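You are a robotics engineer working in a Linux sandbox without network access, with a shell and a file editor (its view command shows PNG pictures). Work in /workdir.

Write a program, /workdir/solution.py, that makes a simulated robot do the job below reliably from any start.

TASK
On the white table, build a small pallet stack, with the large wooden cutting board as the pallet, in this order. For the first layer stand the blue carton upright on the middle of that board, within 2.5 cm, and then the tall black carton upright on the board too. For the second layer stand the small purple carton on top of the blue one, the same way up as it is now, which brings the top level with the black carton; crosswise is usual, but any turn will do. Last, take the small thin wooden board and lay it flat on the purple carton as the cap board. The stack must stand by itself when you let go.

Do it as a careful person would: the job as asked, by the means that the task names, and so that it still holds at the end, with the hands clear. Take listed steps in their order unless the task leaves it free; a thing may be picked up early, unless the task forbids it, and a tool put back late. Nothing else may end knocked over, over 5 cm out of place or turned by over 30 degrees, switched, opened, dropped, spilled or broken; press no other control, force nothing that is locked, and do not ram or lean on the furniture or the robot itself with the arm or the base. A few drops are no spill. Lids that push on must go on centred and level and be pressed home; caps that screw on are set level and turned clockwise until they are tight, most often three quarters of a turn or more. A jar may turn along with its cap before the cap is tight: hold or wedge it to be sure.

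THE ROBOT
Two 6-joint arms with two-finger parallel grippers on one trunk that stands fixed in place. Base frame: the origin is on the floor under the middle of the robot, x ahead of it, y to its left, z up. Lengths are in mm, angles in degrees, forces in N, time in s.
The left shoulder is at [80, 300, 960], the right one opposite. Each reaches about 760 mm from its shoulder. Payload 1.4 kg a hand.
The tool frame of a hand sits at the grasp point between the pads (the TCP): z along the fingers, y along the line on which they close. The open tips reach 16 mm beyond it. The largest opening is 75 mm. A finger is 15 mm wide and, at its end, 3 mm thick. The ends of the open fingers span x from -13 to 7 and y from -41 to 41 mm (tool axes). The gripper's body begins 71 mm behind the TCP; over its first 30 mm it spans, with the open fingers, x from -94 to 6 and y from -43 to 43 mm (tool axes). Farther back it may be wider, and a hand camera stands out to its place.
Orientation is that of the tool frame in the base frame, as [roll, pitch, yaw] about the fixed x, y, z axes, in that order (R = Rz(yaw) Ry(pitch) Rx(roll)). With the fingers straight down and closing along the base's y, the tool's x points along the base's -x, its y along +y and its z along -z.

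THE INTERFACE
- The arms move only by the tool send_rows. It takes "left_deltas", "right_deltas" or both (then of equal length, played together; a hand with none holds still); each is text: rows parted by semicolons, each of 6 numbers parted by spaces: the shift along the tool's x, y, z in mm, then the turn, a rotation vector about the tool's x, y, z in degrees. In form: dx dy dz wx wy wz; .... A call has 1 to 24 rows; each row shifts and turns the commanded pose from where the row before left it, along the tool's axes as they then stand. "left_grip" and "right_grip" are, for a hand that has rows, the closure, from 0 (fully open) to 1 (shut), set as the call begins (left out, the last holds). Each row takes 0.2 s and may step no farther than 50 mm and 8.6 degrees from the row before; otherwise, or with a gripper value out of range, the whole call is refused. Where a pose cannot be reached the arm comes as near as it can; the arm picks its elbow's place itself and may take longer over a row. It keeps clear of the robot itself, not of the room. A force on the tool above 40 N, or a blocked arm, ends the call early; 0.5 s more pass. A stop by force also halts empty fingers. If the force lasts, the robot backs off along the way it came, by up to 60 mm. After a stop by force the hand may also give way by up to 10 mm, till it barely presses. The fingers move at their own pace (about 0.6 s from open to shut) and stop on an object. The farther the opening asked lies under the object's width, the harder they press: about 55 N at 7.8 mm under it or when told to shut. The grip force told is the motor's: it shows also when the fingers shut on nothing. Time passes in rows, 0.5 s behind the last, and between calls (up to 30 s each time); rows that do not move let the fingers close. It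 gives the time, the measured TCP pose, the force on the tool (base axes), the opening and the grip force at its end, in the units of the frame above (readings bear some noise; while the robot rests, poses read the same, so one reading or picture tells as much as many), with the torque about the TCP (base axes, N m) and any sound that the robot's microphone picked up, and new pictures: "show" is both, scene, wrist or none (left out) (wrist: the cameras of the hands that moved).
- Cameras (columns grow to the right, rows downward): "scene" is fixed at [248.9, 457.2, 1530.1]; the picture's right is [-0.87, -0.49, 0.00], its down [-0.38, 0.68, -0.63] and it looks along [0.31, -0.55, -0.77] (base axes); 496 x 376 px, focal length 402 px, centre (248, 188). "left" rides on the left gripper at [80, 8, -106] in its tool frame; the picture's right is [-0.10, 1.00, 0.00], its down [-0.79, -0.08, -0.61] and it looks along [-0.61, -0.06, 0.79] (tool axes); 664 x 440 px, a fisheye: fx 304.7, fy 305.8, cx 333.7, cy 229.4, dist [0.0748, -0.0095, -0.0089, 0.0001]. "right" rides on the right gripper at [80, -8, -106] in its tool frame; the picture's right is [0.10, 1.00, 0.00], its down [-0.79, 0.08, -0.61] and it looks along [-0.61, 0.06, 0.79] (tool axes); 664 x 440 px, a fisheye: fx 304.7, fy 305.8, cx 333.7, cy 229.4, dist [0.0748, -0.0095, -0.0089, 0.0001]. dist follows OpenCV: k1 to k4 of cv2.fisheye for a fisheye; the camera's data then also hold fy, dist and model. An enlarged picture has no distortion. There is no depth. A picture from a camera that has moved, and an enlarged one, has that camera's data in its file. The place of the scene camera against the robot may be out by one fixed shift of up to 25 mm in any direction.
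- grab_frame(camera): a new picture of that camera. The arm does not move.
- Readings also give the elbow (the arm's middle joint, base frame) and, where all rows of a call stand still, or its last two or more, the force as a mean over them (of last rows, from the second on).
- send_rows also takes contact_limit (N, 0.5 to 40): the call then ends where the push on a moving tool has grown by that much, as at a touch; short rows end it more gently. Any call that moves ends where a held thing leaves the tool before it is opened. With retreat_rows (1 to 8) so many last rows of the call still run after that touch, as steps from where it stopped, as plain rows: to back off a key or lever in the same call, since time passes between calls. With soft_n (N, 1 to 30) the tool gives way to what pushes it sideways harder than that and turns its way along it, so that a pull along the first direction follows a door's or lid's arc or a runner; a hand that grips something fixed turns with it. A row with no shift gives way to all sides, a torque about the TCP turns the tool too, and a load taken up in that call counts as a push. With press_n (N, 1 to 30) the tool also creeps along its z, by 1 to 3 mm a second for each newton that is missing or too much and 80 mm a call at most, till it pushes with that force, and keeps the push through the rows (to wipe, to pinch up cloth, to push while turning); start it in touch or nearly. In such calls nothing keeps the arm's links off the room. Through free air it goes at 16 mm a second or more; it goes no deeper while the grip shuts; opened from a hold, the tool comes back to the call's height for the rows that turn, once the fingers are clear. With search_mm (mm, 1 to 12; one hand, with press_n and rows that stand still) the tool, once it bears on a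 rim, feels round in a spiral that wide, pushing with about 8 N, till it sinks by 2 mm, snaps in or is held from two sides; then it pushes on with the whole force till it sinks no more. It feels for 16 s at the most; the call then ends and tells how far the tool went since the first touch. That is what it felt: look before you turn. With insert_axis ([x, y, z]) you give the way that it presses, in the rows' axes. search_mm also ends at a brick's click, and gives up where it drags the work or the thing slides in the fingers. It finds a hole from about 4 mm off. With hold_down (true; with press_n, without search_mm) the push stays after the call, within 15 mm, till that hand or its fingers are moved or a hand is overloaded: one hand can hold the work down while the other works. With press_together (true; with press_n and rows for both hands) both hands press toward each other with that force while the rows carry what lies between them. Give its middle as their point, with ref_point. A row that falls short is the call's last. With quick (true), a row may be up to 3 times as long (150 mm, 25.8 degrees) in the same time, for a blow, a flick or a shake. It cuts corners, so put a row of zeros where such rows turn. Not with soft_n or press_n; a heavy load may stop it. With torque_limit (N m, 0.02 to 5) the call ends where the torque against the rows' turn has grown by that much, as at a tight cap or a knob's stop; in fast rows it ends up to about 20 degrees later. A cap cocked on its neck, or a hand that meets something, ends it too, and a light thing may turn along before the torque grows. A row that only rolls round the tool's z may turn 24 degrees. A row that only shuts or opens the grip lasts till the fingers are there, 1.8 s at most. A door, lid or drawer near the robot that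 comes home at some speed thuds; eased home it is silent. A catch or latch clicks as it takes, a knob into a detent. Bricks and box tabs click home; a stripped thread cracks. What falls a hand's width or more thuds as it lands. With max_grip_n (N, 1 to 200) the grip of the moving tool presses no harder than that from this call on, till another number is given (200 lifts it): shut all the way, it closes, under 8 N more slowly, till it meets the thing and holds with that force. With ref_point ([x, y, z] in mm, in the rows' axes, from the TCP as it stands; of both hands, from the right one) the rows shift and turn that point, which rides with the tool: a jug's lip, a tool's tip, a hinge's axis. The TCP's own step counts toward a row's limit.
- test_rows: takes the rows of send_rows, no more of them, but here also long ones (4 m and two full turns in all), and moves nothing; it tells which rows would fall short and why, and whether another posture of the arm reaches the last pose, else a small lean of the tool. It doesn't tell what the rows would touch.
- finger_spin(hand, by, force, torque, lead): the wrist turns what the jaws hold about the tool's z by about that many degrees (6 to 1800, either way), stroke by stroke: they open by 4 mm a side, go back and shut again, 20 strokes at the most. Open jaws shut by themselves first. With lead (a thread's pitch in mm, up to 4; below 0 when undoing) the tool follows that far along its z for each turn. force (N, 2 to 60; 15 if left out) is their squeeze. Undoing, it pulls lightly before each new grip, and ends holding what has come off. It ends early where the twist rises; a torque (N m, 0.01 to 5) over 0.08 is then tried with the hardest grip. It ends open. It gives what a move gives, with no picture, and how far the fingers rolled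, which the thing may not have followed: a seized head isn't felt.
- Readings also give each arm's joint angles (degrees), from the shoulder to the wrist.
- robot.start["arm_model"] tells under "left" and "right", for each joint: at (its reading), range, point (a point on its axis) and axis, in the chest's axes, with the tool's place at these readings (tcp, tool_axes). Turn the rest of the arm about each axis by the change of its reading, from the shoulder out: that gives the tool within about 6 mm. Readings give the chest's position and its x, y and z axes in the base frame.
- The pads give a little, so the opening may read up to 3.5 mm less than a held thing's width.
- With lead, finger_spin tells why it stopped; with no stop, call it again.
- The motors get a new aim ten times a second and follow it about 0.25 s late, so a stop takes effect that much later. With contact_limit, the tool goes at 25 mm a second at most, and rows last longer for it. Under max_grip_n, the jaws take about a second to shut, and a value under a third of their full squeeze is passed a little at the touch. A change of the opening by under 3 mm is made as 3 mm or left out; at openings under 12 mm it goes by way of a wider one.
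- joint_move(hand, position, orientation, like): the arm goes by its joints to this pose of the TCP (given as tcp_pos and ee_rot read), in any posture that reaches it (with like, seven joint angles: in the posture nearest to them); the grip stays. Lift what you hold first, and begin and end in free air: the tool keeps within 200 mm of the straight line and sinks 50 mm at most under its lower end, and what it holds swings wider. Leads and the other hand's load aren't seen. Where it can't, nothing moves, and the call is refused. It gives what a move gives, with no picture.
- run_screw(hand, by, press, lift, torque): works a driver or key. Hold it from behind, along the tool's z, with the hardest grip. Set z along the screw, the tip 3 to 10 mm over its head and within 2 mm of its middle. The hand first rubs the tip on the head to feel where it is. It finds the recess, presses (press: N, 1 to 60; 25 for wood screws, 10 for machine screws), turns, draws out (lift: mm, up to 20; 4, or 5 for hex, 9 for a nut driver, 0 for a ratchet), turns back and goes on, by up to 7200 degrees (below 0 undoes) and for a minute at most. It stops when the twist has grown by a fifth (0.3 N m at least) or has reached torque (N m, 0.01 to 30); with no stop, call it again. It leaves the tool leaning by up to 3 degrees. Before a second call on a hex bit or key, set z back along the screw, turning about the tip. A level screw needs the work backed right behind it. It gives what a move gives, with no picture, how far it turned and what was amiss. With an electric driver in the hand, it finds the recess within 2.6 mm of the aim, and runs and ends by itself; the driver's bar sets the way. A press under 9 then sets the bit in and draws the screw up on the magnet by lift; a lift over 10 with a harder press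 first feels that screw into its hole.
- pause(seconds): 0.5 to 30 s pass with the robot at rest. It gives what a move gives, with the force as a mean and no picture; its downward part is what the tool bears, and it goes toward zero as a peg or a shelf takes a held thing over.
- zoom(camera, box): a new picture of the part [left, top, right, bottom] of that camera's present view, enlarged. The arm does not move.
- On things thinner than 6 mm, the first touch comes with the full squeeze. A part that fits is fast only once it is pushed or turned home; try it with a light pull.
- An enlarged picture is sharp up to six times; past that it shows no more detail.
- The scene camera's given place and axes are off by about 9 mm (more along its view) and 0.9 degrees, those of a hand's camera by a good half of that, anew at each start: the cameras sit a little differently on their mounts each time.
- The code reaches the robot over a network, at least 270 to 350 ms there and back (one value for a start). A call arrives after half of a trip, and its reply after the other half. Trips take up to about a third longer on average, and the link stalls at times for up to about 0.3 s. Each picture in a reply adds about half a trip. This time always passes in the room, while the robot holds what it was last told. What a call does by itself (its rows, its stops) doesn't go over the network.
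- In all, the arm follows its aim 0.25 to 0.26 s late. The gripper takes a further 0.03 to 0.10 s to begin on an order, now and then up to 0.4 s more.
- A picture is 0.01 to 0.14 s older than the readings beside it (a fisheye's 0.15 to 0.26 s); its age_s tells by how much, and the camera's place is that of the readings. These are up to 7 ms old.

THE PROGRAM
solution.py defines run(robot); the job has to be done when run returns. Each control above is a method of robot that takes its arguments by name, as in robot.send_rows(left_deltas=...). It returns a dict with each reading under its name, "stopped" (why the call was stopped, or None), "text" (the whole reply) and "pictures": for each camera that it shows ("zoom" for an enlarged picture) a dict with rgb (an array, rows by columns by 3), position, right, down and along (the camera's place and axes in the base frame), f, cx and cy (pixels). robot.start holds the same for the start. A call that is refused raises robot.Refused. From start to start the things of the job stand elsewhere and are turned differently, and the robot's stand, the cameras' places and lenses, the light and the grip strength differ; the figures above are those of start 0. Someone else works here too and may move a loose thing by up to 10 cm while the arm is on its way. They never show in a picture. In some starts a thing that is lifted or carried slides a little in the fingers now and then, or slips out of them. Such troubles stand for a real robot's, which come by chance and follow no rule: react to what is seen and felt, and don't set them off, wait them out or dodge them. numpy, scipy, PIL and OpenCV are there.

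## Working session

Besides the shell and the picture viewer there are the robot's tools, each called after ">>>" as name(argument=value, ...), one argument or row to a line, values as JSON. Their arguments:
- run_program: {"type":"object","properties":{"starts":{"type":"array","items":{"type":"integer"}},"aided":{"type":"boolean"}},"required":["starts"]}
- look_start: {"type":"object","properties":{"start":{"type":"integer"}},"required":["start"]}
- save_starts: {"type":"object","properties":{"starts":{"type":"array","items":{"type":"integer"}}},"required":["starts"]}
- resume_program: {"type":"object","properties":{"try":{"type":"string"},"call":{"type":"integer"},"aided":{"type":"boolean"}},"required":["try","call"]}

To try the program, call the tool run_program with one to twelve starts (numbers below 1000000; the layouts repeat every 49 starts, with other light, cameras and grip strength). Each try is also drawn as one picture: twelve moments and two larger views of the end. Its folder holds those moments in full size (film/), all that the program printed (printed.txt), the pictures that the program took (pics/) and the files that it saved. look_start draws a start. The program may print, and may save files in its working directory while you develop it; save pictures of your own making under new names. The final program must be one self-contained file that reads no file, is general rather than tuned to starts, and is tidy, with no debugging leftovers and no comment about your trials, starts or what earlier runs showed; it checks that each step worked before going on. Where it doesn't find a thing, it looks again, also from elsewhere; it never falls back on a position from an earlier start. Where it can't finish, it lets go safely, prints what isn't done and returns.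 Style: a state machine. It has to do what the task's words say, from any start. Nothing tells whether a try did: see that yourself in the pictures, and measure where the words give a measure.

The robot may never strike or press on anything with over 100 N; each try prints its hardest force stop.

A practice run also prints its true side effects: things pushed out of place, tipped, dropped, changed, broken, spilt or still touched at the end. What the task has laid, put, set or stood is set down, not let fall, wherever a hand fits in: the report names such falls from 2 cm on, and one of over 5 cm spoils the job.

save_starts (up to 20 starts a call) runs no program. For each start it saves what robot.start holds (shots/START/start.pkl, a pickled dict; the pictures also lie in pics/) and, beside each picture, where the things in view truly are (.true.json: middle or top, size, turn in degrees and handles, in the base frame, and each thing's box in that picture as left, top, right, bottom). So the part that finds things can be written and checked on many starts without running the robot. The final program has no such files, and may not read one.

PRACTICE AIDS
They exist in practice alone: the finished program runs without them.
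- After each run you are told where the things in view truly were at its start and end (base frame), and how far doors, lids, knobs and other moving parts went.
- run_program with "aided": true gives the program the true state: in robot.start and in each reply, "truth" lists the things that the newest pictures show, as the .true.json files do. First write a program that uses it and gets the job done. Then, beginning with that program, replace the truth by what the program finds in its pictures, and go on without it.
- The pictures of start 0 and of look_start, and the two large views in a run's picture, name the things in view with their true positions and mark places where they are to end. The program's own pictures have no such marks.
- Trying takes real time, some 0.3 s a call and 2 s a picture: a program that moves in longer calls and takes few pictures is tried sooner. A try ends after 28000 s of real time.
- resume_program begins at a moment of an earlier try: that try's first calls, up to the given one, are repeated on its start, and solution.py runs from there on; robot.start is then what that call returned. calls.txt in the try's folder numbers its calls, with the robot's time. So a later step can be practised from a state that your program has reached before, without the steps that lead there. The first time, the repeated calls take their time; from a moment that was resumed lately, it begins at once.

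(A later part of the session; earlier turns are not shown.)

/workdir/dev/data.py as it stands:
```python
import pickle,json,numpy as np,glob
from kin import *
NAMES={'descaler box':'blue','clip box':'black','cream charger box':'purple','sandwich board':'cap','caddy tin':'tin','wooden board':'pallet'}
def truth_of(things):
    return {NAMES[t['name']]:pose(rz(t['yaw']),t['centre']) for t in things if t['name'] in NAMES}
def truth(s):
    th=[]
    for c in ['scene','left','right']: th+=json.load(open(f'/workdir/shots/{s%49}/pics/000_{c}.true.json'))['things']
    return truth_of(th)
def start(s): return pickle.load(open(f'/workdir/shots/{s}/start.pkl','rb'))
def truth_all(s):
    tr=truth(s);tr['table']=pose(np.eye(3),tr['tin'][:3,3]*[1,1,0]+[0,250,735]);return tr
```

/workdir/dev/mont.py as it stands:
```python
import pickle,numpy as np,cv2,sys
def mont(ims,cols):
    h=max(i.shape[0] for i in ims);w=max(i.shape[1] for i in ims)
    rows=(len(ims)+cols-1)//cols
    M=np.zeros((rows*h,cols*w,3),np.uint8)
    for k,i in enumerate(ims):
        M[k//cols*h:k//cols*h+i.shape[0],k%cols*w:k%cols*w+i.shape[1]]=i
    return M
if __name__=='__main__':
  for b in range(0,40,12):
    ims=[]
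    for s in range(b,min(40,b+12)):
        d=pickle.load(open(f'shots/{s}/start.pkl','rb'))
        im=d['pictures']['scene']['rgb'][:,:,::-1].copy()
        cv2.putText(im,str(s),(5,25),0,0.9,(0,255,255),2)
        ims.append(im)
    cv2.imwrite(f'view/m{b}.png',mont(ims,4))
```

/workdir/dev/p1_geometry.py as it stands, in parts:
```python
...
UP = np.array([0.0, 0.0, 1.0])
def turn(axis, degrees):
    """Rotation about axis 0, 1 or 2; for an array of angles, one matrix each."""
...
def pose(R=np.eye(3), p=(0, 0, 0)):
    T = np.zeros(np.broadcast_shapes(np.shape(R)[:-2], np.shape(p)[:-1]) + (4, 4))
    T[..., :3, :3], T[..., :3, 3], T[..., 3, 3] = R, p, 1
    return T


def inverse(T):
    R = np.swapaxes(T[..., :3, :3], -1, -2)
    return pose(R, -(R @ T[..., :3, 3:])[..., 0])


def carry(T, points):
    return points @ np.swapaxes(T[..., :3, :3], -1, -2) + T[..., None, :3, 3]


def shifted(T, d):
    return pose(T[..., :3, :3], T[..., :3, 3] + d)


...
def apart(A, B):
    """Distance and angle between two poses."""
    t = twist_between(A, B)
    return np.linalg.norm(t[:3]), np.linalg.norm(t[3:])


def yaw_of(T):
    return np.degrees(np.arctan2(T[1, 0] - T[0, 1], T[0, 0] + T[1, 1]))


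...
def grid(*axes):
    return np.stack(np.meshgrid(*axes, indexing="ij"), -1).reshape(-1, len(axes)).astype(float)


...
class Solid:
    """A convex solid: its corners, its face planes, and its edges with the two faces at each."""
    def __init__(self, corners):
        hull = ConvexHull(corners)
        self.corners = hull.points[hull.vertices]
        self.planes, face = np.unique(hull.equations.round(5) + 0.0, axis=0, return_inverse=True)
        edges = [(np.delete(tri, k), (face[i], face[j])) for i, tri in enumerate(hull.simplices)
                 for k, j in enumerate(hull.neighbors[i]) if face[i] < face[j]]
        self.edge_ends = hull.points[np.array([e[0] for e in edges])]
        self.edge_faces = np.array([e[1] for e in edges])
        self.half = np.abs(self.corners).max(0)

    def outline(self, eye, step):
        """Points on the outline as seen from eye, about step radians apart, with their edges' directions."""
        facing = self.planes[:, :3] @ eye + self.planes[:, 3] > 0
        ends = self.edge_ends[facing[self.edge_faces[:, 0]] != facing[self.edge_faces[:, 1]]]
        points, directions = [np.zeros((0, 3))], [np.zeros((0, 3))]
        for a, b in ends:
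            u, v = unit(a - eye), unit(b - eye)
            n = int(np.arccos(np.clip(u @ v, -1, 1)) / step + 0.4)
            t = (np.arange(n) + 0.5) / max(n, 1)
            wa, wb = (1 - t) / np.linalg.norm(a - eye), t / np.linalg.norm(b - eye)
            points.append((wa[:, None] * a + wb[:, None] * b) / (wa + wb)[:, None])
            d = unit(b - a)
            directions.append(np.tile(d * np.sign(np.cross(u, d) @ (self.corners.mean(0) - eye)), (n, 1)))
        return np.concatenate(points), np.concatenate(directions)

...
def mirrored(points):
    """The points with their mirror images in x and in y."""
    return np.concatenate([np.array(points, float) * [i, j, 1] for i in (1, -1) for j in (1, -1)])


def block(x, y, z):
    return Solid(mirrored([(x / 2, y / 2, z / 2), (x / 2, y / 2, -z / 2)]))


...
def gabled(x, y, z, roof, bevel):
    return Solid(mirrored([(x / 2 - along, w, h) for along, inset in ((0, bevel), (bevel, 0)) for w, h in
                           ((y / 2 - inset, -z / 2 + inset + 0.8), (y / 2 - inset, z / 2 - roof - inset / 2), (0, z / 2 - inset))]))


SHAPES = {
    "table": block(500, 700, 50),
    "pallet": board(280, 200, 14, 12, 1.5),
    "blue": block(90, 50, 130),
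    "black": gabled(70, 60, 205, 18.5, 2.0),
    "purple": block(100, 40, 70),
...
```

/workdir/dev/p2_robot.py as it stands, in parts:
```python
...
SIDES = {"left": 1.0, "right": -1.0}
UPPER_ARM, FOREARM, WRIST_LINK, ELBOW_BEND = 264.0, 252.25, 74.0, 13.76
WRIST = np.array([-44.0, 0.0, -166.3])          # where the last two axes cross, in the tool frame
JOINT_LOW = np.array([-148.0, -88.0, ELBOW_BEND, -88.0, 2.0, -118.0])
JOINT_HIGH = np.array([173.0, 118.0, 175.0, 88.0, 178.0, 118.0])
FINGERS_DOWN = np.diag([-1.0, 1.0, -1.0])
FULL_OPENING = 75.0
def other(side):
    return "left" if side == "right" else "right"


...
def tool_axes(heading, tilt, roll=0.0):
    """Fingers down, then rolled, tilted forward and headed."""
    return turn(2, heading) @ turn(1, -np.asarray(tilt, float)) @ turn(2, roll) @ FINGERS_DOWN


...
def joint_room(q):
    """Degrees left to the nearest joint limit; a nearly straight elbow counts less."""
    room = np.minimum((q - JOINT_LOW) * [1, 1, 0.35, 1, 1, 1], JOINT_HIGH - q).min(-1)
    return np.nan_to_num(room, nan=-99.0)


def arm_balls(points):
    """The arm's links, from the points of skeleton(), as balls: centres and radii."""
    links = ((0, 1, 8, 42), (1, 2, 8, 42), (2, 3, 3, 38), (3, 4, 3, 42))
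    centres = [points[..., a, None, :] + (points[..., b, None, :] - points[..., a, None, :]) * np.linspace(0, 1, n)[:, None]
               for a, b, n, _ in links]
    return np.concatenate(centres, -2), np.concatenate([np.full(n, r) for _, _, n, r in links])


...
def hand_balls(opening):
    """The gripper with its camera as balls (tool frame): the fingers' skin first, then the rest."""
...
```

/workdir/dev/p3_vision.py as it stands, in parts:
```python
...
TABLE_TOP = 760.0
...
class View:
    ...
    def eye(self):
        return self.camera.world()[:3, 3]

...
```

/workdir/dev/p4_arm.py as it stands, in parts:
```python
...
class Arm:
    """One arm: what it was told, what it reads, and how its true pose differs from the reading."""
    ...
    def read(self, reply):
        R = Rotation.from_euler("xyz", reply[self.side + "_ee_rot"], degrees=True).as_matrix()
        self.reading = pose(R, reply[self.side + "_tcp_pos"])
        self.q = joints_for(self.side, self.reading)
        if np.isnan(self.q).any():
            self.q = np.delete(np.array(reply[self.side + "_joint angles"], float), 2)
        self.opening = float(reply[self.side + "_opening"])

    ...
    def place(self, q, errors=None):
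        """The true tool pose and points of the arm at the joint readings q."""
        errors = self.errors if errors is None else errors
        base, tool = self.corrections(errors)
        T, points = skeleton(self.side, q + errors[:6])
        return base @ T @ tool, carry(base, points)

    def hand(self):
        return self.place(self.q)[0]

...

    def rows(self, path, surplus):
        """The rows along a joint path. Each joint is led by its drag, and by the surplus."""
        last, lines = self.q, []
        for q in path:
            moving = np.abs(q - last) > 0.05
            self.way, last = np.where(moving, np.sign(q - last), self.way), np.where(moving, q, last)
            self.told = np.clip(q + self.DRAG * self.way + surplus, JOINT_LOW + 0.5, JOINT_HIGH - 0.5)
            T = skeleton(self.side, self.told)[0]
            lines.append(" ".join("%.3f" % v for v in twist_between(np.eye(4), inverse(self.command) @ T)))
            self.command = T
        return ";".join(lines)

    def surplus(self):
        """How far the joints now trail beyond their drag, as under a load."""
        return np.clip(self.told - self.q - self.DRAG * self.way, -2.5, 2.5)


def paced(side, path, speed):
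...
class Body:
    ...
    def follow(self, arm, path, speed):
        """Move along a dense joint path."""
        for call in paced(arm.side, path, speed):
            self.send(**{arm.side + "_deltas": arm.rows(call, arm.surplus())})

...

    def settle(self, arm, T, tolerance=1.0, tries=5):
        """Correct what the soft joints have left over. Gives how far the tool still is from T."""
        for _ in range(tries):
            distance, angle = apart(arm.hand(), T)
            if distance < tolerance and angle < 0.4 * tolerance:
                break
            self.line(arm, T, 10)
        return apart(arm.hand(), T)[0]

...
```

```bash
cd /workdir; python - <<'E'
import re
p='dev/p2_robot.py';s=open(p).read()
s=s.replace("JOINT_LOW = np.array([-148.0, -88.0, ELBOW_BEND, -88.0, 2.0, -118.0])","JOINT_LOW = np.array([-100.0, -88.0, ELBOW_BEND, -88.0, 8.0, -118.0])")
s=s.replace("JOINT_HIGH = np.array([173.0, 118.0, 175.0, 88.0, 178.0, 118.0])","JOINT_HIGH = np.array([100.0, 118.0, 165.0, 88.0, 172.0, 118.0])")
open(p,'w').write(s)
p='dev/p4_arm.py';s=open(p).read()
s=s.replace("moving = np.abs(q - last) > 0.05","moving = np.abs(q - last) > 0.22")
s=s.replace("def settle(self, arm, T, tolerance=1.0, tries=5):","def settle(self, arm, T, tolerance=2.0, tries=4):")
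s=s.replace("angle < 0.4 * tolerance","angle < 0.5 * tolerance")
s=s.replace("""    def rows(self, path, surplus):
        \"\"\"The rows along a joint path. Each joint is led by its drag, and by the surplus.\"\"\"
        last, lines = self.q, []
""","""    def rows(self, path):
        \"\"\"The rows along a joint path. Each joint is led by its drag, and by what it now trails beyond that.\"\"\"
        surplus = np.clip(self.told - self.q - self.DRAG * self.way, -2.5, 2.5)
        last, lines = self.q, []
""")
s=s.replace('''
    def surplus(self):
        """How far the joints now trail beyond their drag, as under a load."""
        return np.clip(self.told - self.q - self.DRAG * self.way, -2.5, 2.5)
''','')
s=s.replace("arm.rows(call, arm.surplus())","arm.rows(call)")
open(p,'w').write(s)
p='dev/p1_geometry.py';s=open(p).read()
s=s.replace('''        self.half = np.abs(self.corners).max(0)
''','''        self.half = np.abs(self.corners).max(0)
        self.roof = None

    def distance(self, x, y, z):
        """The signed distance of points from the box round the solid, less the parts above its roof."""
        a, b, c = (np.abs(v) - float(h) for v, h in zip((x, y, z), self.half))
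        d = np.sqrt(np.maximum(a, 0) ** 2 + np.maximum(b, 0) ** 2 + np.maximum(c, 0) ** 2) + np.minimum(np.maximum(np.maximum(a, b), c), 0)
        return d if self.roof is None else np.maximum(d, (z - self.half[2] + self.roof * np.abs(y)) / np.hypot(1, self.roof))

    def skin(self):
        """Points on the faces of that box, closer together on its edges."""
        steps = [np.linspace(-h, h, 2 * int(h / 26 + 1) + 1) for h in self.half]
        fine = [np.linspace(-h, h, int(h / 5) + 2) for h in self.half]
        faces, edges = grid(*steps), grid(*fine)
        return np.r_[faces[(np.abs(faces) == self.half).sum(1) == 1], edges[(np.abs(edges) == self.half).sum(1) >= 2]]
''')
s=s.replace('''    return Solid(mirrored([(x / 2 - along, w, h) for along, inset in ((0, bevel), (bevel, 0)) for w, h in
                           ((y / 2 - inset, -z / 2 + inset + 0.8), (y / 2 - inset, z / 2 - roof - inset / 2), (0, z / 2 - inset))]))
''','''    solid = Solid(mirrored([(x / 2 - along, w, h) for along, inset in ((0, bevel), (bevel, 0)) for w, h in
                            ((y / 2 - inset, -z / 2 + inset + 0.8), (y / 2 - inset, z / 2 - roof - inset / 2), (0, z / 2 - inset))]))
    solid.half, solid.roof = np.array([x, y, z]) / 2, 2 * roof / y
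    return solid
''')
open(p,'w').write(s)
E
cat > dev/p5_plan.py <<'E'
from p4_arm import *  #DEV
from scipy.sparse.csgraph import dijkstra


# ---------------------------------------------------------------- keeping clear

STEPS = ("blue", "black", "purple", "cap")
SUPPORT = {"blue": "pallet", "black": "pallet", "purple": "blue", "cap": "purple"}
OPENING = {"blue": FULL_OPENING, "black": FULL_OPENING, "purple": FULL_OPENING, "cap": 46.0}
STANDOFF = {"blue": 85.0, "black": 85.0, "purple": 85.0, "cap": 65.0}
HOVER = 20.0                    # how high a thing is held over what it leaves or is to stand on
SKINS = {name: SHAPES[name].skin() for name in STEPS}


def fixed_box(xs, ys, zs):
    low, high = np.transpose([xs, ys, zs])
    return block(*(high - low)), pose(p=(low + high) / 2)


STAND = [fixed_box((-150, 155), (-460, 460), (500, 875)), fixed_box((-100, 60), (-60, 60), (800, 1800))]
BESIDE_TABLE = [fixed_box((270, 900), (-1500, 1500), (-700, 1500)),         # the wall behind it
                fixed_box((-270, 270), (-1200, -490), (-700, 170)),         # the rack to its right
                fixed_box((-270, 270), (-1200, -600), (-700, 700))]         # what stands on that rack
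UNSEEN = [fixed_box((300, 1200), (-480, 400), (500, 965)), fixed_box((300, 1200), (-1000, 0), (500, 905))]


def watch_pose(side):
    """Where an idle hand waits: out of the way, with the table in view."""
    return pose(tool_axes(-33 * SIDES[side], 38), (300, 480 * SIDES[side], 1020))


def backed(T, distance):
    """Tool poses T drawn back along the fingers."""
    return shifted(T, -distance * T[..., :3, 2])


def top_of(name, T):
    return carry(T, SHAPES[name].corners)[:, 2].max()


def body_balls(arm, q, opening):
    """The arm and its hand at the joint readings q (..., 6), as balls."""
    T, points = arm.place(q)
    (hand, hand_radii), (links, link_radii) = hand_balls(opening), arm_balls(points)
    return np.concatenate([carry(T, hand), links], -2), np.r_[hand_radii, link_radii]


def gap(solids, centres, radii):
    """The least distance from each set of balls (n, k, 3) to the solids."""
    flat = np.ascontiguousarray(centres.reshape(-1, 3).T, np.float32)
    least = np.full(flat.shape[1], 500, np.float32)
    for solid, T in solids:
        A = inverse(T).astype(np.float32)
        least = np.minimum(least, solid.distance(*(A[:3, :3] @ flat + A[:3, 3:])))
    return (least.reshape(centres.shape[:-1]) - radii).min(-1)


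class Room:
    """What one arm has to keep clear of: the things at these places, the furniture, and the other arm."""

    def __init__(self, arm, idle, places):
        self.arm, self.places = arm, places
        self.solids = {name: (SHAPES[name], T) for name, T in places.items() if name != "table"}
        self.furniture = STAND + ([(s, places["table"] @ T) for s, T in BESIDE_TABLE] if places else UNSEEN)
        centres, radii = body_balls(idle, idle.joints(watch_pose(idle.side)), FULL_OPENING)
        self.furniture.append(fixed_box(*np.transpose([(centres - radii[:, None]).min(0), (centres + radii[:, None]).max(0)])))

    def without(self, *names):
        return [s for name, s in self.solids.items() if name not in names] + self.furniture

    def arm_gap(self, q, opening, ignore=None):
        gaps = [np.zeros(0)]
        for i in range(0, len(q), 200):
            centres, radii = body_balls(self.arm, q[i:i + 200], opening)
            gaps.append(np.minimum(gap(self.without(ignore), centres, radii), (centres[..., 2] - radii).min(1) - TABLE_TOP))
        return np.concatenate(gaps)

    def load_gap(self, name, poses):
        """The room round a carried thing. It may pass lower over the table and the pallet."""
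        skin = carry(poses, SKINS[name])
        low = np.minimum(gap([self.solids["pallet"]], skin, 0), skin[..., 2].min(1) - TABLE_TOP)
        return np.minimum(gap(self.without(name, "pallet"), skin, 0), 2 * low)


# ---------------------------------------------------------------- routes

class Course:
    """The ways of an empty hand. Its states are joint readings."""

    WEIGHTS = np.array([9.0, 9.0, 7.0, 4.0, 3.5, 2.5])         # mm of travel for a unit of state

    def __init__(self, room):
        self.room, self.arm = room, room.arm

    def joints(self, states):
        return states

    def gaps(self, states, q):
        return self.room.arm_gap(q, FULL_OPENING)

    def toll(self, states):
        return np.ones(len(states))

    def room_at(self, states):
        """The clearance in each state; far below zero where the arm can't take it."""
        q = self.joints(states)
        ok = joint_room(q) > 0
        room = np.full(len(states), -999.0)
        if ok.any():
            room[ok] = self.gaps(states[ok], q[ok])
        return room

    def between(self, a, b):
        return np.linspace(a, b, int(np.linalg.norm((b - a) * self.WEIGHTS) / 12) + 2)

    def route(self, start, goals):
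        """Waypoints from the start to one of the goals, with as much room as can be had; None if there are none."""
        ends = np.r_[[start], goals]
        room = self.room_at(ends)
        rng = np.random.default_rng(0)
        for margin in (35, 22, 12):
            def passable(states):
                distance = np.linalg.norm((states[:, None] - ends) * self.WEIGHTS, axis=2)
                return self.room_at(states) >= np.minimum(margin, (np.maximum(room, -30) - 2 + 0.15 * distance).min(1))

            def sound(a, b):
                states = self.between(a, b)
                return np.abs(np.diff(self.joints(states), axis=0)).max() < 14 and passable(states[1:]).all()

            for goal in ends[1:]:
                if sound(start, goal):
                    return [start, goal]
            t = rng.uniform(-0.4, 1.4, (900, 1)).clip(0, 1)
            samples = start + t * (ends[rng.integers(1, len(ends), 900)] - start)
            samples += rng.normal(size=samples.shape) * rng.choice([20, 50, 110], (900, 1)) / self.WEIGHTS
            nodes = np.r_[ends, samples[passable(samples)][:250]]
            found = self.cheapest(nodes, len(ends), sound)
            if found is not None:
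                return found
        return None

    def cheapest(self, nodes, ends, sound):
        """The cheapest chain of sound links from node 0 to one of the other ends. Links are tested as they come up."""
        toll = self.toll(nodes)
        length = np.linalg.norm((nodes[:, None] - nodes) * self.WEIGHTS, axis=2)
        cost = (length + length ** 2 / 1500) * (toll[:, None] + toll) / 2 + 60
        tested = set()
        for _ in range(260):
            total, previous = dijkstra(cost, indices=0, return_predecessors=True)
            chain = [1 + int(total[1:ends].argmin())]
            if np.isinf(total[chain[0]]):
                break
            while chain[0]:
                chain.insert(0, int(previous[chain[0]]))
            links = [link for link in zip(chain, chain[1:]) if link not in tested]
            tested.update(links)
            broken = [(a, b) for a, b in links if not sound(nodes[a], nodes[b])]
            for a, b in broken:
                cost[a, b] = cost[b, a] = np.inf
            if not broken:
                return list(nodes[chain])
        return None


class LoadedCourse(Course):
    """The ways of a hand that carries a thing upright, and low. Its states are the thing's x, y, z and yaw."""

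    WEIGHTS = np.array([1.0, 1.0, 1.0, 2.5])

    def __init__(self, room, name, grasp):
        super().__init__(room)
        self.name, self.grasp = name, grasp

    @staticmethod
    def poses(states):
        return pose(turn(2, states[:, 3]), states[:, :3])

    def joints(self, states):
        return self.arm.joints(self.poses(states) @ self.grasp)

    def gaps(self, states, q):
        return np.minimum(self.room.arm_gap(q, self.arm.opening, self.name), self.room.load_gap(self.name, self.poses(states)))

    def toll(self, states):
        return 1 + (states[:, 2] - states[:, 2].min()) / 80

    def route_between(self, start, goal):
        yaw = yaw_of(start)
        swing = (yaw_of(goal) - yaw + 180) % 360 - 180
        swings = [swing] + ([swing - 360 * np.sign(swing)] if abs(swing) > 90 else [])
        return self.route(np.r_[start[:3, 3], yaw], [np.r_[goal[:3, 3], yaw + s] for s in swings])


# ---------------------------------------------------------------- grasps and places

def carton_grasps(name, depth):
    """Tool poses on a carton, across its narrow side, and what each costs."""
    options = [(heading, tilt, back) for heading in (0, 180) for tilt in range(-50, 81, 10) for back in ((0, 20) if tilt >= 40 else (0,))]
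    poses = [pose(tool_axes(heading, tilt), turn(2, heading) @ (-back, 0, SHAPES[name].half[2] - depth)) for heading, tilt, back in options]
    return np.array(poses), np.array([((tilt - 15) / 55) ** 2 + back / 10 for _, tilt, back in options])


def board_grasps(name, inset):
    """Level tool poses round a board's rim, with one finger above it and one below, and what each costs."""
    x, y = SHAPES[name].half[:2] - inset
    poses, costs = [], []
    for p in np.unique(mirrored([(x, 0, 0), (x, y / 2, 0), (x, y, 0), (0.75 * x, y, 0), (0.4 * x, y, 0), (0, y, 0)]) + 0.0, axis=0):
        for heading in range(0, 360, 15):
            ahead, aside, _ = -p @ turn(2, heading)
            if ahead > 0.6 * abs(aside):
                poses += [pose(tool_axes(heading, 90, roll), p) for roll in (90, -90)]
                costs += 2 * [(ahead / 90) ** 2 + (aside / 35) ** 2]
    return np.array(poses), np.array(costs)


def clear_of_itself(name, poses, costs):
    """Those grasps in which only the fingers come near the thing."""
    centres, radii = hand_balls(OPENING[name])
    ok = gap([(SHAPES[name], np.eye(4))], carry(poses, centres[radii > 0]), radii[radii > 0]) > 7
    return poses[ok], costs[ok]


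GRASPS = {"blue": carton_grasps("blue", 24), "black": carton_grasps("black", 42), "purple": carton_grasps("purple", 20),
          "cap": board_grasps("cap", 22)}
GRASPS = {name: clear_of_itself(name, *options) for name, options in GRASPS.items()}


def shortfall(value, least, ample, scale):
    """A cost that begins under an ample value and is infinite under the least."""
    return np.where(value < least, np.inf, (np.maximum(ample - value, 0) / scale) ** 2)


def berth_costs(room, name, poses, grasps):
    """What it costs to bring the open hand in to each grasp of a thing at each pose, and to hover there: (grasps, poses)."""
    T = poses[None] @ grasps[:, None]
    q = room.arm.joints(np.stack([backed(T, f * STANDOFF[name]) for f in (0, 0.33, 0.67, 1)] + [shifted(T, HOVER * UP)], 2))
    cost = shortfall(joint_room(q).min(2), 2, 12, 6)
    for k in range(5):
        live = np.isfinite(cost)
        cost[live] += 0.3 * shortfall(room.arm_gap(q[live][:, k], OPENING[name], name), 5, 28, 8)
    return cost


def standing(name, support, T, x, y, yaw):
    """Poses of a thing upright on a support at pose T, at these places and turns in the support's axes."""
    level = pose(turn(2, yaw_of(T)), T[:3, 3])
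    return level @ pose(turn(2, yaw), np.stack(np.broadcast_arrays(x, y, SHAPES[support].half[2] + SHAPES[name].half[2]), -1))


def footprint(name, yaw):
    """Half the extent in x and y of a thing that is turned by yaw."""
    return np.abs(turn(2, yaw)[..., :2, :2]) @ SHAPES[name].half[:2]


def targets(name, places):
    """The poses in which a thing may join the stack, and what each costs."""
    support = SUPPORT[name]
    if name == "black":
        u, v, yaw = grid((-1, -0.6, 0, 0.6, 1), (-1, 0, 1), range(0, 360, 15)).T
        x, y = (np.c_[u, v] * (SHAPES[support].half[:2] - 15 - footprint(name, yaw))).T
        poses = standing(name, support, places[support], x, y, yaw)
        to_left = (poses[:, 1, 3] - places[support][1, 3]) / 100
        return poses, shortfall(np.hypot(x, y), 60, 110, 25) + 0.6 * (yaw % 90 > 0) + (1 - to_left)
    offsets = [(0, 0)] + ([(12, 0), (-12, 0), (0, 12), (0, -12)] if name == "blue" else [])
    x, y, yaw = np.array([(*offset, a) for offset in offsets for a in range(0, 360, 15)], float).T
    return standing(name, support, places[support], x, y, yaw), np.hypot(x, y) / 3 + 0.4 * (yaw % 90 > 0)


def free_spots(name, places):
    """Poses in which a carton may wait on the table or the pallet, and what each costs."""
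    spots = []
    for support, step in (("table", 50), ("pallet", 45)):
        x, y = SHAPES[support].half[:2] - np.hypot(*SHAPES[name].half[:2]) - 10
        spread = grid(np.linspace(-x, x, int(2 * x / step) + 1), np.linspace(-y, y, int(2 * y / step) + 2), range(0, 360, 30))
        poses = standing(name, support, places[support], *spread.T)
        if support == "table":
            poses = poses[gap([(SHAPES["pallet"], places["pallet"])], carry(poses, SKINS[name]), 0) > 15]
        spots.append(poses)
    poses = np.concatenate(spots)
    return poses, np.linalg.norm(poses[:, :3, 3] - places[name][:3, 3], axis=1) / 200


def crowding(name, poses, places):
    """The cost of the other things being near a thing at each of these poses; what lies under it doesn't count."""
    others = [(SHAPES[n], T) for n, T in places.items() if n not in (name, "table", "pallet", SUPPORT[name])]
    room = gap(others, carry(poses, SKINS[name]), 0)
    return shortfall(room, 5, 16, 5) if name == "cap" else shortfall(room, 12, 30, 10)


class Move:
    """One thing taken by one arm in one grasp to one pose."""

    def __init__(self, cost, side, name, grasp, target, aside):
        self.cost, self.side, self.name, self.grasp, self.target, self.aside = cost, side, name, grasp, target, aside


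class Planner:
    """Chooses arms, grasps and places."""

    def __init__(self, arms):
        self.arms = arms

    def room(self, side, places):
        return Room(self.arms[side], self.arms[other(side)], places)

    def moves(self, name, places, held=None, aside=False):
        """The ways to bring a thing onto the stack, or else aside, cheapest first. held is (side, grasp) once it is in a hand."""
        poses, costs = (free_spots if aside else targets)(name, places)
        costs = costs + crowding(name, poses, places)
        poses, costs = poses[np.isfinite(costs)], costs[np.isfinite(costs)]
        found = []
        for side in [held[0]] if held else SIDES:
            room = self.room(side, places)
            if held:
                grasps, picks = held[1][None], np.zeros(1)
            else:
                grasps, picks = GRASPS[name]
                picks = picks + berth_costs(room, name, places[name][None], grasps)[:, 0]
                best = np.argsort(picks)[:min(30, np.isfinite(picks).sum())]
                grasps, picks = grasps[best], picks[best]
            if len(grasps) and len(poses):
                total = picks[:, None] + costs + berth_costs(room, name, poses, grasps)
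                found += [Move(total[g, p], side, name, grasps[g], poses[p], aside) for p, g in enumerate(total.argmin(0))
                          if np.isfinite(total[g, p])]
        return sorted(found, key=lambda move: move.cost)

    def outlook(self, steps, places):
        """What these steps would cost, each done in its cheapest way; one that has no way counts much."""
        total = 0.0
        for name in steps:
            moves = self.moves(name, places)
            if not moves:
                return total + 60
            total += moves[0].cost
            places = {**places, name: moves[0].target}
        return total

    def ranked(self, moves, steps, places, count):
        """The cheapest few moves that differ in their targets, in the order of their cost with the steps that follow."""
        few = []
        for move in moves:
            alike = [apart(move.target, m.target) for m in few]
            if len(few) < count and not any(d < 45 and (a < 40 or move.name == "black" or move.aside) for d, a in alike):
                few.append(move)
        for move in few:
            move.cost += self.outlook(steps, {**places, move.name: move.target})
        return sorted(few, key=lambda move: move.cost)

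    def direct(self, name, places, held=None):
        later = STEPS[STEPS.index(name) + 1:] if name != "blue" else ()
        return self.ranked(self.moves(name, places, held), later, places, 5)

    def detours(self, name, places):
        """Moves that set a carton aside, the thing itself or one in its way, so that the thing can be stacked next."""
        found = []
        for mover in STEPS[STEPS.index(name):-1]:
            if mover == name or self.moves(name, {n: T for n, T in places.items() if n != mover}):
                found += self.asides(mover, name, places)
        return sorted(found, key=lambda move: move.cost)

    def asides(self, mover, name, places, held=None):
        """Moves of a carton to free spots from which it can be stacked later, and which leave the way free for the named thing."""
        moves = self.moves(mover, places, held, aside=True)
        if moves:
            onward = self.onward_costs(mover, np.array([move.target for move in moves]), places)
            for move, cost in zip(moves, onward):
                move.cost += cost
        moves = sorted((move for move in moves if np.isfinite(move.cost)), key=lambda move: move.cost)
        return [move for move in self.ranked(moves, (name,), places, 6) if move.cost < 60]

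    def onward_costs(self, name, spots, places):
        """What it would cost to stack a carton from each of these spots."""
        poses, costs = targets(name, places)
        grasps, own = GRASPS[name]
        best = np.full(len(spots), np.inf)
        for side in SIDES:
            room = self.room(side, places)
            ends = own + (costs + berth_costs(room, name, poses, grasps)).min(1)
            ok = np.isfinite(ends)
            if ok.any():
                best = np.minimum(best, (ends[ok, None] + berth_costs(room, name, spots, grasps[ok])).min(0))
        return best

    def carry_route(self, move, places, start):
        """The course and waypoints that take the thing, hovering at start, to hover over its target."""
        course = LoadedCourse(self.room(move.side, places), move.name, move.grasp)
        return course, course.route_between(start, shifted(move.target, HOVER * UP))
E
cat > /tmp/plan.py <<'E'
import sys,time;sys.path.insert(0,'/workdir/dev')
from data import truth_all,start
from p5_plan import *
print({k:len(v[0]) for k,v in GRASPS.items()},{k:len(v) for k,v in SKINS.items()})
def desc(m,P):
    T=P[m.name]@m.grasp;z=T[:3,2]
    return '%s%s %s c%.1f t%d'%('ASIDE ' if m.aside else '',m.name,m.side[0],m.cost,round(np.degrees(np.arccos(-z[2])))*np.sign(m.grasp[2,0]*-1+1e-6)*-1 if m.name!='cap' else np.degrees(np.arctan2(z[1],z[0])))
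for s in map(int,sys.argv[1:]):
    d=start(s);arms={k:Arm(k,d) for k in SIDES};pl=Planner(arms);P=truth_all(s);out=[];t0=time.time()
    for name in STEPS:
        for it in range(3):
            ms=pl.direct(name,P) or pl.detours(name,P)
            if not ms: out.append('FAIL '+name);break
            m=ms[0];m.cost=[x for x in pl.moves(m.name,P) if np.allclose(x.target,m.target)][0].cost if not m.aside else m.cost
            out.append(desc(m,P));P={**P,m.name:m.target}
            if not m.aside: break
        if not ms: break
    print(s,'%.0fs'%(time.time()-t0),' | '.join(out),flush=True)
E
export OMP_NUM_THREADS=1 OPENBLAS_NUM_THREADS=1; python /tmp/plan.py $(seq 0 19) > /tmp/o1 2>&1 & python /tmp/plan.py $(seq 20 39) >/tmp/o2 2>&1; wait; cat /tmp/o1 /tmp/o2
```

```text
{'blue': 38, 'black': 38, 'purple': 38, 'cap': 268} {'blue': 162, 'black': 242, 'purple': 122, 'cap': 234}
0 1s ASIDE black l c2.4 t-30 | blue l c1.4 t-60 | black r c1.2 t-40 | purple r c2.7 t-50 | cap r c6.7 t-30
1 0s blue l c1.5 t-30 | black r c3.2 t-80 | purple r c0.4 t-40 | cap l c8.8 t-30
2 1s FAIL blue
3 1s ASIDE black l c2.1 t-20 | blue l c0.9 t-50 | black l c0.4 t-50 | FAIL purple
4 1s ASIDE black l c2.7 t-40 | blue l c1.1 t-60 | black r c2.1 t-40 | FAIL purple
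5 1s ASIDE blue l c6.8 t-70 | blue r c0.7 t-60 | black r c1.4 t-80 | purple r c2.4 t-60 | cap r c4.7 t-45
6 0s blue l c0.4 t-50 | black r c3.0 t-70 | FAIL purple
7 0s blue l c1.2 t-70 | black l c4.5 t40 | FAIL purple
8 1s ASIDE black l c3.1 t-40 | blue l c0.7 t-60 | black l c1.9 t-50 | FAIL purple
9 0s blue l c1.1 t-60 | black l c2.4 t-60 | purple r c5.3 t-60 | cap r c6.6 t-45
10 1s blue l c1.1 t-50 | black l c0.2 t-30 | purple r c4.0 t-60 | cap l c5.4 t-30
11 1s ASIDE black l c0.9 t-30 | blue l c0.2 t-40 | black l c4.6 t-50 | purple l c6.0 t-50 | cap r c8.6 t-30
12 0s blue l c10.9 t-40 | black r c2.2 t-60 | FAIL purple
13 1s ASIDE black r c6.8 t-50 | blue l c4.2 t-60 | black l c2.7 t-80 | purple r c3.0 t-50 | cap r c5.2 t-45
14 3s ASIDE black l c0.9 t-20 | blue l c0.2 t-40 | black l c0.1 t-30 | FAIL purple
15 1s ASIDE black r c3.8 t-70 | blue l c1.8 t-50 | black r c2.0 t-50 | purple r c2.8 t-60 | cap l c5.6 t-59
16 2s ASIDE black l c1.2 t-20 | blue l c0.8 t-50 | black l c0.8 t-50 | purple r c1.8 t-50 | cap l c5.6 t-59
17 2s ASIDE black l c8.7 t-20 | blue r c7.4 t-60 | black l c0.4 t-20 | purple r c2.9 t-50 | FAIL cap
18 1s blue l c0.7 t-60 | black l c0.6 t-50 | purple r c1.8 t-50 | cap l c4.4 t-45
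19 1s blue l c1.4 t-70 | black l c2.0 t-40 | purple r c2.7 t-50 | cap r c7.7 t-30
{'blue': 38, 'black': 38, 'purple': 38, 'cap': 268} {'blue': 162, 'black': 242, 'purple': 122, 'cap': 234}
20 0s blue l c1.2 t-60 | black r c2.2 t-70 | purple r c6.1 t-60 | cap r c5.5 t-45
21 2s ASIDE black l c1.7 t-30 | blue l c0.5 t-50 | black r c1.2 t-50 | purple r c3.2 t40 | FAIL cap
22 2s ASIDE black l c2.0 t-20 | blue l c0.7 t-60 | black l c7.1 t-70 | purple r c2.8 t-40 | cap l c6.5 t0
23 0s blue l c4.9 t-60 | black l c1.5 t-30 | purple r c5.1 t-60 | cap r c11.9 t-45
24 2s ASIDE blue l c6.4 t-30 | blue r c0.2 t-40 | black l c2.1 t-50 | purple r c9.3 t-40 | cap r c8.5 t-45
25 1s FAIL blue
26 1s ASIDE black r c2.9 t-60 | blue l c1.0 t-70 | black l c2.0 t-50 | purple r c2.0 t-50 | FAIL cap
27 2s ASIDE black l c5.2 t-40 | blue l c3.6 t-50 | black l c0.5 t-40 | purple r c5.7 t-60 | cap r c5.3 t29
28 0s blue l c0.7 t-60 | black l c2.1 t-60 | purple r c1.2 t-40 | cap r c6.8 t-45
29 1s blue l c1.0 t-60 | black l c0.1 t-30 | purple r c1.2 t-50 | cap l c8.9 t-45
30 1s ASIDE black l c2.2 t-20 | blue l c1.1 t-60 | black l c3.1 t-40 | purple r c3.7 t-60 | FAIL cap
31 2s ASIDE black l c2.5 t-40 | blue l c0.9 t-60 | black l c1.9 t-40 | FAIL purple
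32 2s ASIDE blue l c4.2 t-20 | blue r c0.2 t-40 | black r c1.7 t-40 | purple r c8.0 t-50 | cap l c7.7 t-59
33 0s blue l c0.9 t-60 | black r c1.9 t-60 | purple r c0.5 t-40 | cap l c11.1 t-59
34 0s blue l c0.3 t-40 | black l c1.6 t-30 | purple r c4.8 t-60 | FAIL cap
35 2s ASIDE black l c3.1 t-30 | blue l c1.7 t-70 | black l c2.7 t-60 | purple r c3.0 t-50 | cap r c9.4 t-45
36 2s ASIDE blue l c3.8 t-30 | blue r c0.2 t-40 | black l c2.1 t-60 | purple r c3.9 t-40 | cap l c10.0 t-75
37 2s ASIDE black l c2.2 t-30 | blue l c1.4 t-70 | black r c2.6 t-80 | purple r c0.8 t-30 | cap r c7.4 t14
38 2s ASIDE black l c2.7 t-40 | blue l c1.4 t-60 | black l c0.5 t-50 | purple r c2.4 t-60 | cap l c8.8 t-30
39 0s blue l c0.2 t-40 | black r c1.5 t-40 | purple r c0.3 t-30 | FAIL cap
```

```bash
cd /workdir; cat > dev/top.py <<'E'
from p5_plan import *
from mont import mont
COL={'table':(200,200,200),'pallet':(120,190,230),'blue':(200,60,0),'black':(0,0,0),'purple':(200,0,200),'tin':(0,0,220),'cap':(0,140,200)}
def px(p,S=0.42): return np.c_[(420-p[:,1])*S,(930-p[:,0])*S].round().astype(np.int32)
def top(P,label='',balls=()):
    im=np.full((330,420,3),255,np.uint8)
    for n in ['table','pallet','blue','black','purple','tin','cap']:
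        if n in P:
            h=cv2.convexHull(px(carry(P[n],SHAPES[n].corners)))
            if n=='cap': cv2.polylines(im,[h],True,COL[n],2)
            else: cv2.fillPoly(im,[h],COL[n])
    for c,r in balls:
        for p,rr in zip(px(c),r): cv2.circle(im,tuple(p),int(rr*.42),(0,150,0),1)
    cv2.putText(im,str(label),(4,16),0,.5,(0,0,255),1);return im
E
cat > /tmp/t.py <<'E'
import sys;sys.path.insert(0,'/workdir/dev')
from data import truth_all,start
from top import *
cv2.imwrite('view/a.png',mont([top(truth_all(s),s) for s in (2,25,3,4,6,7,8,12,14,31,17,21,26,30,34,39)],4))
E
python /tmp/t.py
```

```text
(no output)
```

View /workdir/view/a.png

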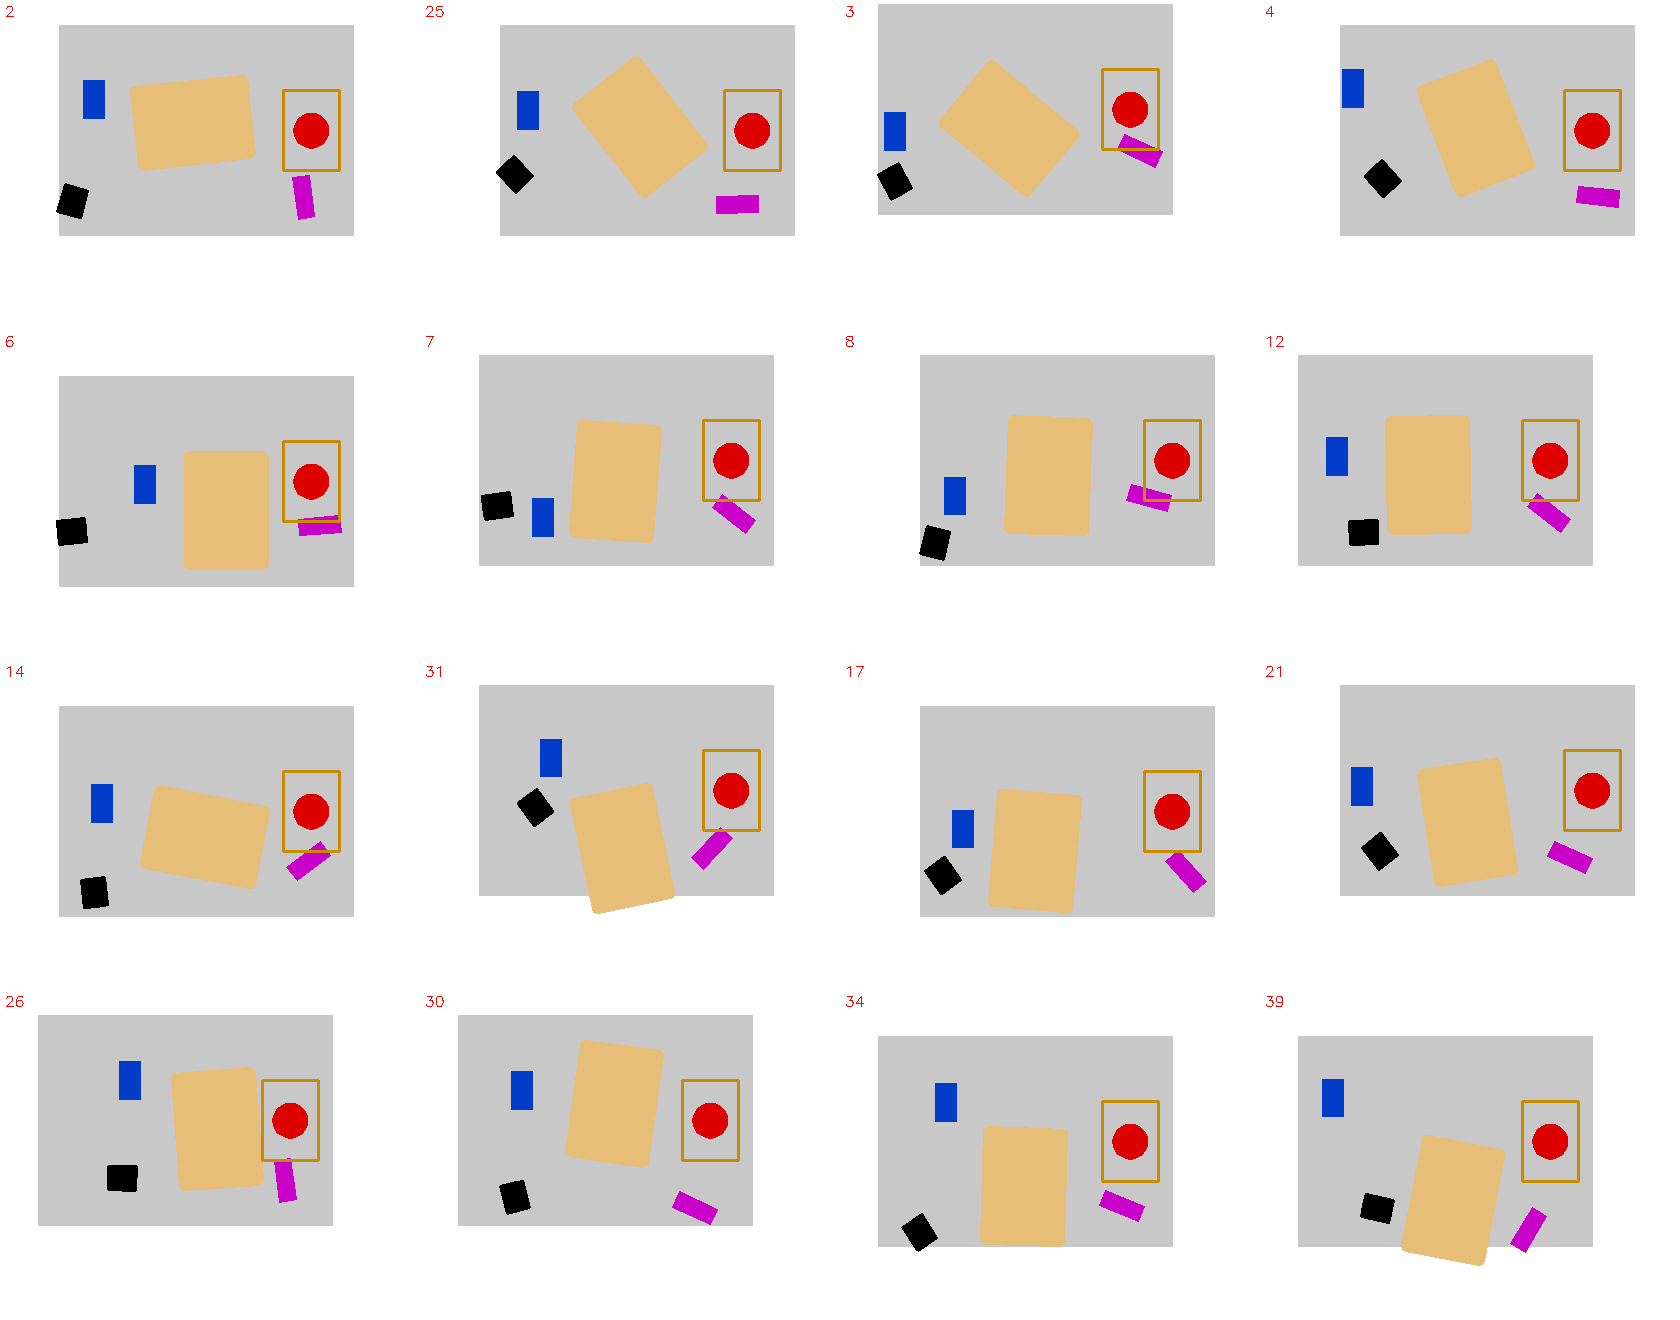

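```bash
cd /workdir; cat > /tmp/t.py <<'E'
import sys;sys.path.insert(0,'/workdir/dev')
from data import truth_all,start
from top import *
d=start(0);arms={k:Arm(k,d) for k in SIDES};pl=Planner(arms)
G,C=GRASPS['cap']
for x in (570,620,670):
  for y in (-270,-320,-370):
    P={'table':pose(p=(x,y+250,735)),'tin':pose(p=(x,y,820)),'cap':pose(p=(x,y,885))}
    for side in SIDES:
        room=pl.room(side,P);c=berth_costs(room,'cap',P['cap'][None],G)[:,0]
        T=P['cap']@G;q=arms[side].joints(np.stack([T,backed(T,65)],1));jr=joint_room(q).min(1)
        o=np.argsort(c+C)[:4]
        print(x,y,side[0],'ik',(jr>2).sum(),'ok',np.isfinite(c).sum(),' '.join('(%d,%d h%d r%d c%.1f+%.1f)'%(*G[i,:2,3],np.degrees(np.arctan2(G[i,1,2],G[i,0,2])),G[i,2,1],C[i],c[i]) for i in o if np.isfinite(c[i])))
E
python /tmp/t.py
```

```text
570 -270 l ik 55 ok 17 (-73,44 h-30 r-1 c0.9+1.9) (-73,44 h-45 r-1 c1.2+1.6) (-73,44 h-45 r1 c1.2+1.6) (-73,44 h-59 r1 c2.1+1.1)
570 -270 r ik 4 ok 0 
570 -320 l ik 35 ok 9 (-73,44 h-59 r-1 c2.1+1.4) (-73,44 h-75 r1 c3.3+0.6) (-73,44 h-59 r1 c2.1+2.1) (-73,22 h-75 r1 c3.6+0.6)
570 -320 r ik 4 ok 0 
570 -370 l ik 6 ok 1 (-73,44 h-75 r1 c3.3+2.5)
570 -370 r ik 4 ok 0 
620 -270 l ik 37 ok 24 (-73,44 h-30 r-1 c0.9+1.9) (-73,44 h-30 r1 c0.9+1.9) (-73,44 h-45 r-1 c1.2+1.6) (-73,44 h-45 r1 c1.2+1.6)
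620 -270 r ik 12 ok 2 (-73,44 h-30 r-1 c0.9+4.0) (-73,22 h-45 r-1 c1.6+4.3)
620 -320 l ik 16 ok 12 (-73,44 h-45 r-1 c1.2+1.7) (-73,44 h-59 r1 c2.1+1.2) (-73,44 h-45 r1 c1.2+2.1) (-73,44 h-75 r1 c3.3+0.6)
620 -320 r ik 13 ok 2 (-73,22 h-45 r-1 c1.6+2.2) (-73,44 h-45 r-1 c1.2+2.9)
620 -370 l ik 0 ok 0 
620 -370 r ik 10 ok 4 (-73,44 h-45 r-1 c1.2+3.0) (-73,-22 h29 r1 c0.9+3.3) (-73,22 h-45 r-1 c1.6+3.8) (-73,0 h29 r1 c1.6+4.3)
670 -270 l ik 18 ok 12 (-73,44 h-30 r-1 c0.9+1.9) (-73,44 h-45 r1 c1.2+1.7) (-73,44 h-45 r-1 c1.2+1.7) (-73,44 h-14 r-1 c1.3+1.8)
670 -270 r ik 26 ok 10 (-73,44 h-30 r-1 c0.9+2.0) (-73,22 h-30 r-1 c0.9+2.2) (-73,44 h-45 r1 c1.2+2.7) (-73,0 h-30 r-1 c1.6+2.6)
670 -320 l ik 0 ok 0 
670 -320 r ik 25 ok 8 (-73,44 h-45 r-1 c1.2+2.0) (-73,22 h-45 r-1 c1.6+1.7) (-73,-22 h29 r1 c0.9+2.5) (-73,44 h-30 r-1 c0.9+2.8)
670 -370 l ik 0 ok 0 
670 -370 r ik 24 ok 10 (-73,44 h-45 r-1 c1.2+1.6) (-73,-22 h29 r1 c0.9+2.1) (-73,22 h-45 r-1 c1.6+1.6) (-73,0 h29 r1 c1.6+2.0)
```

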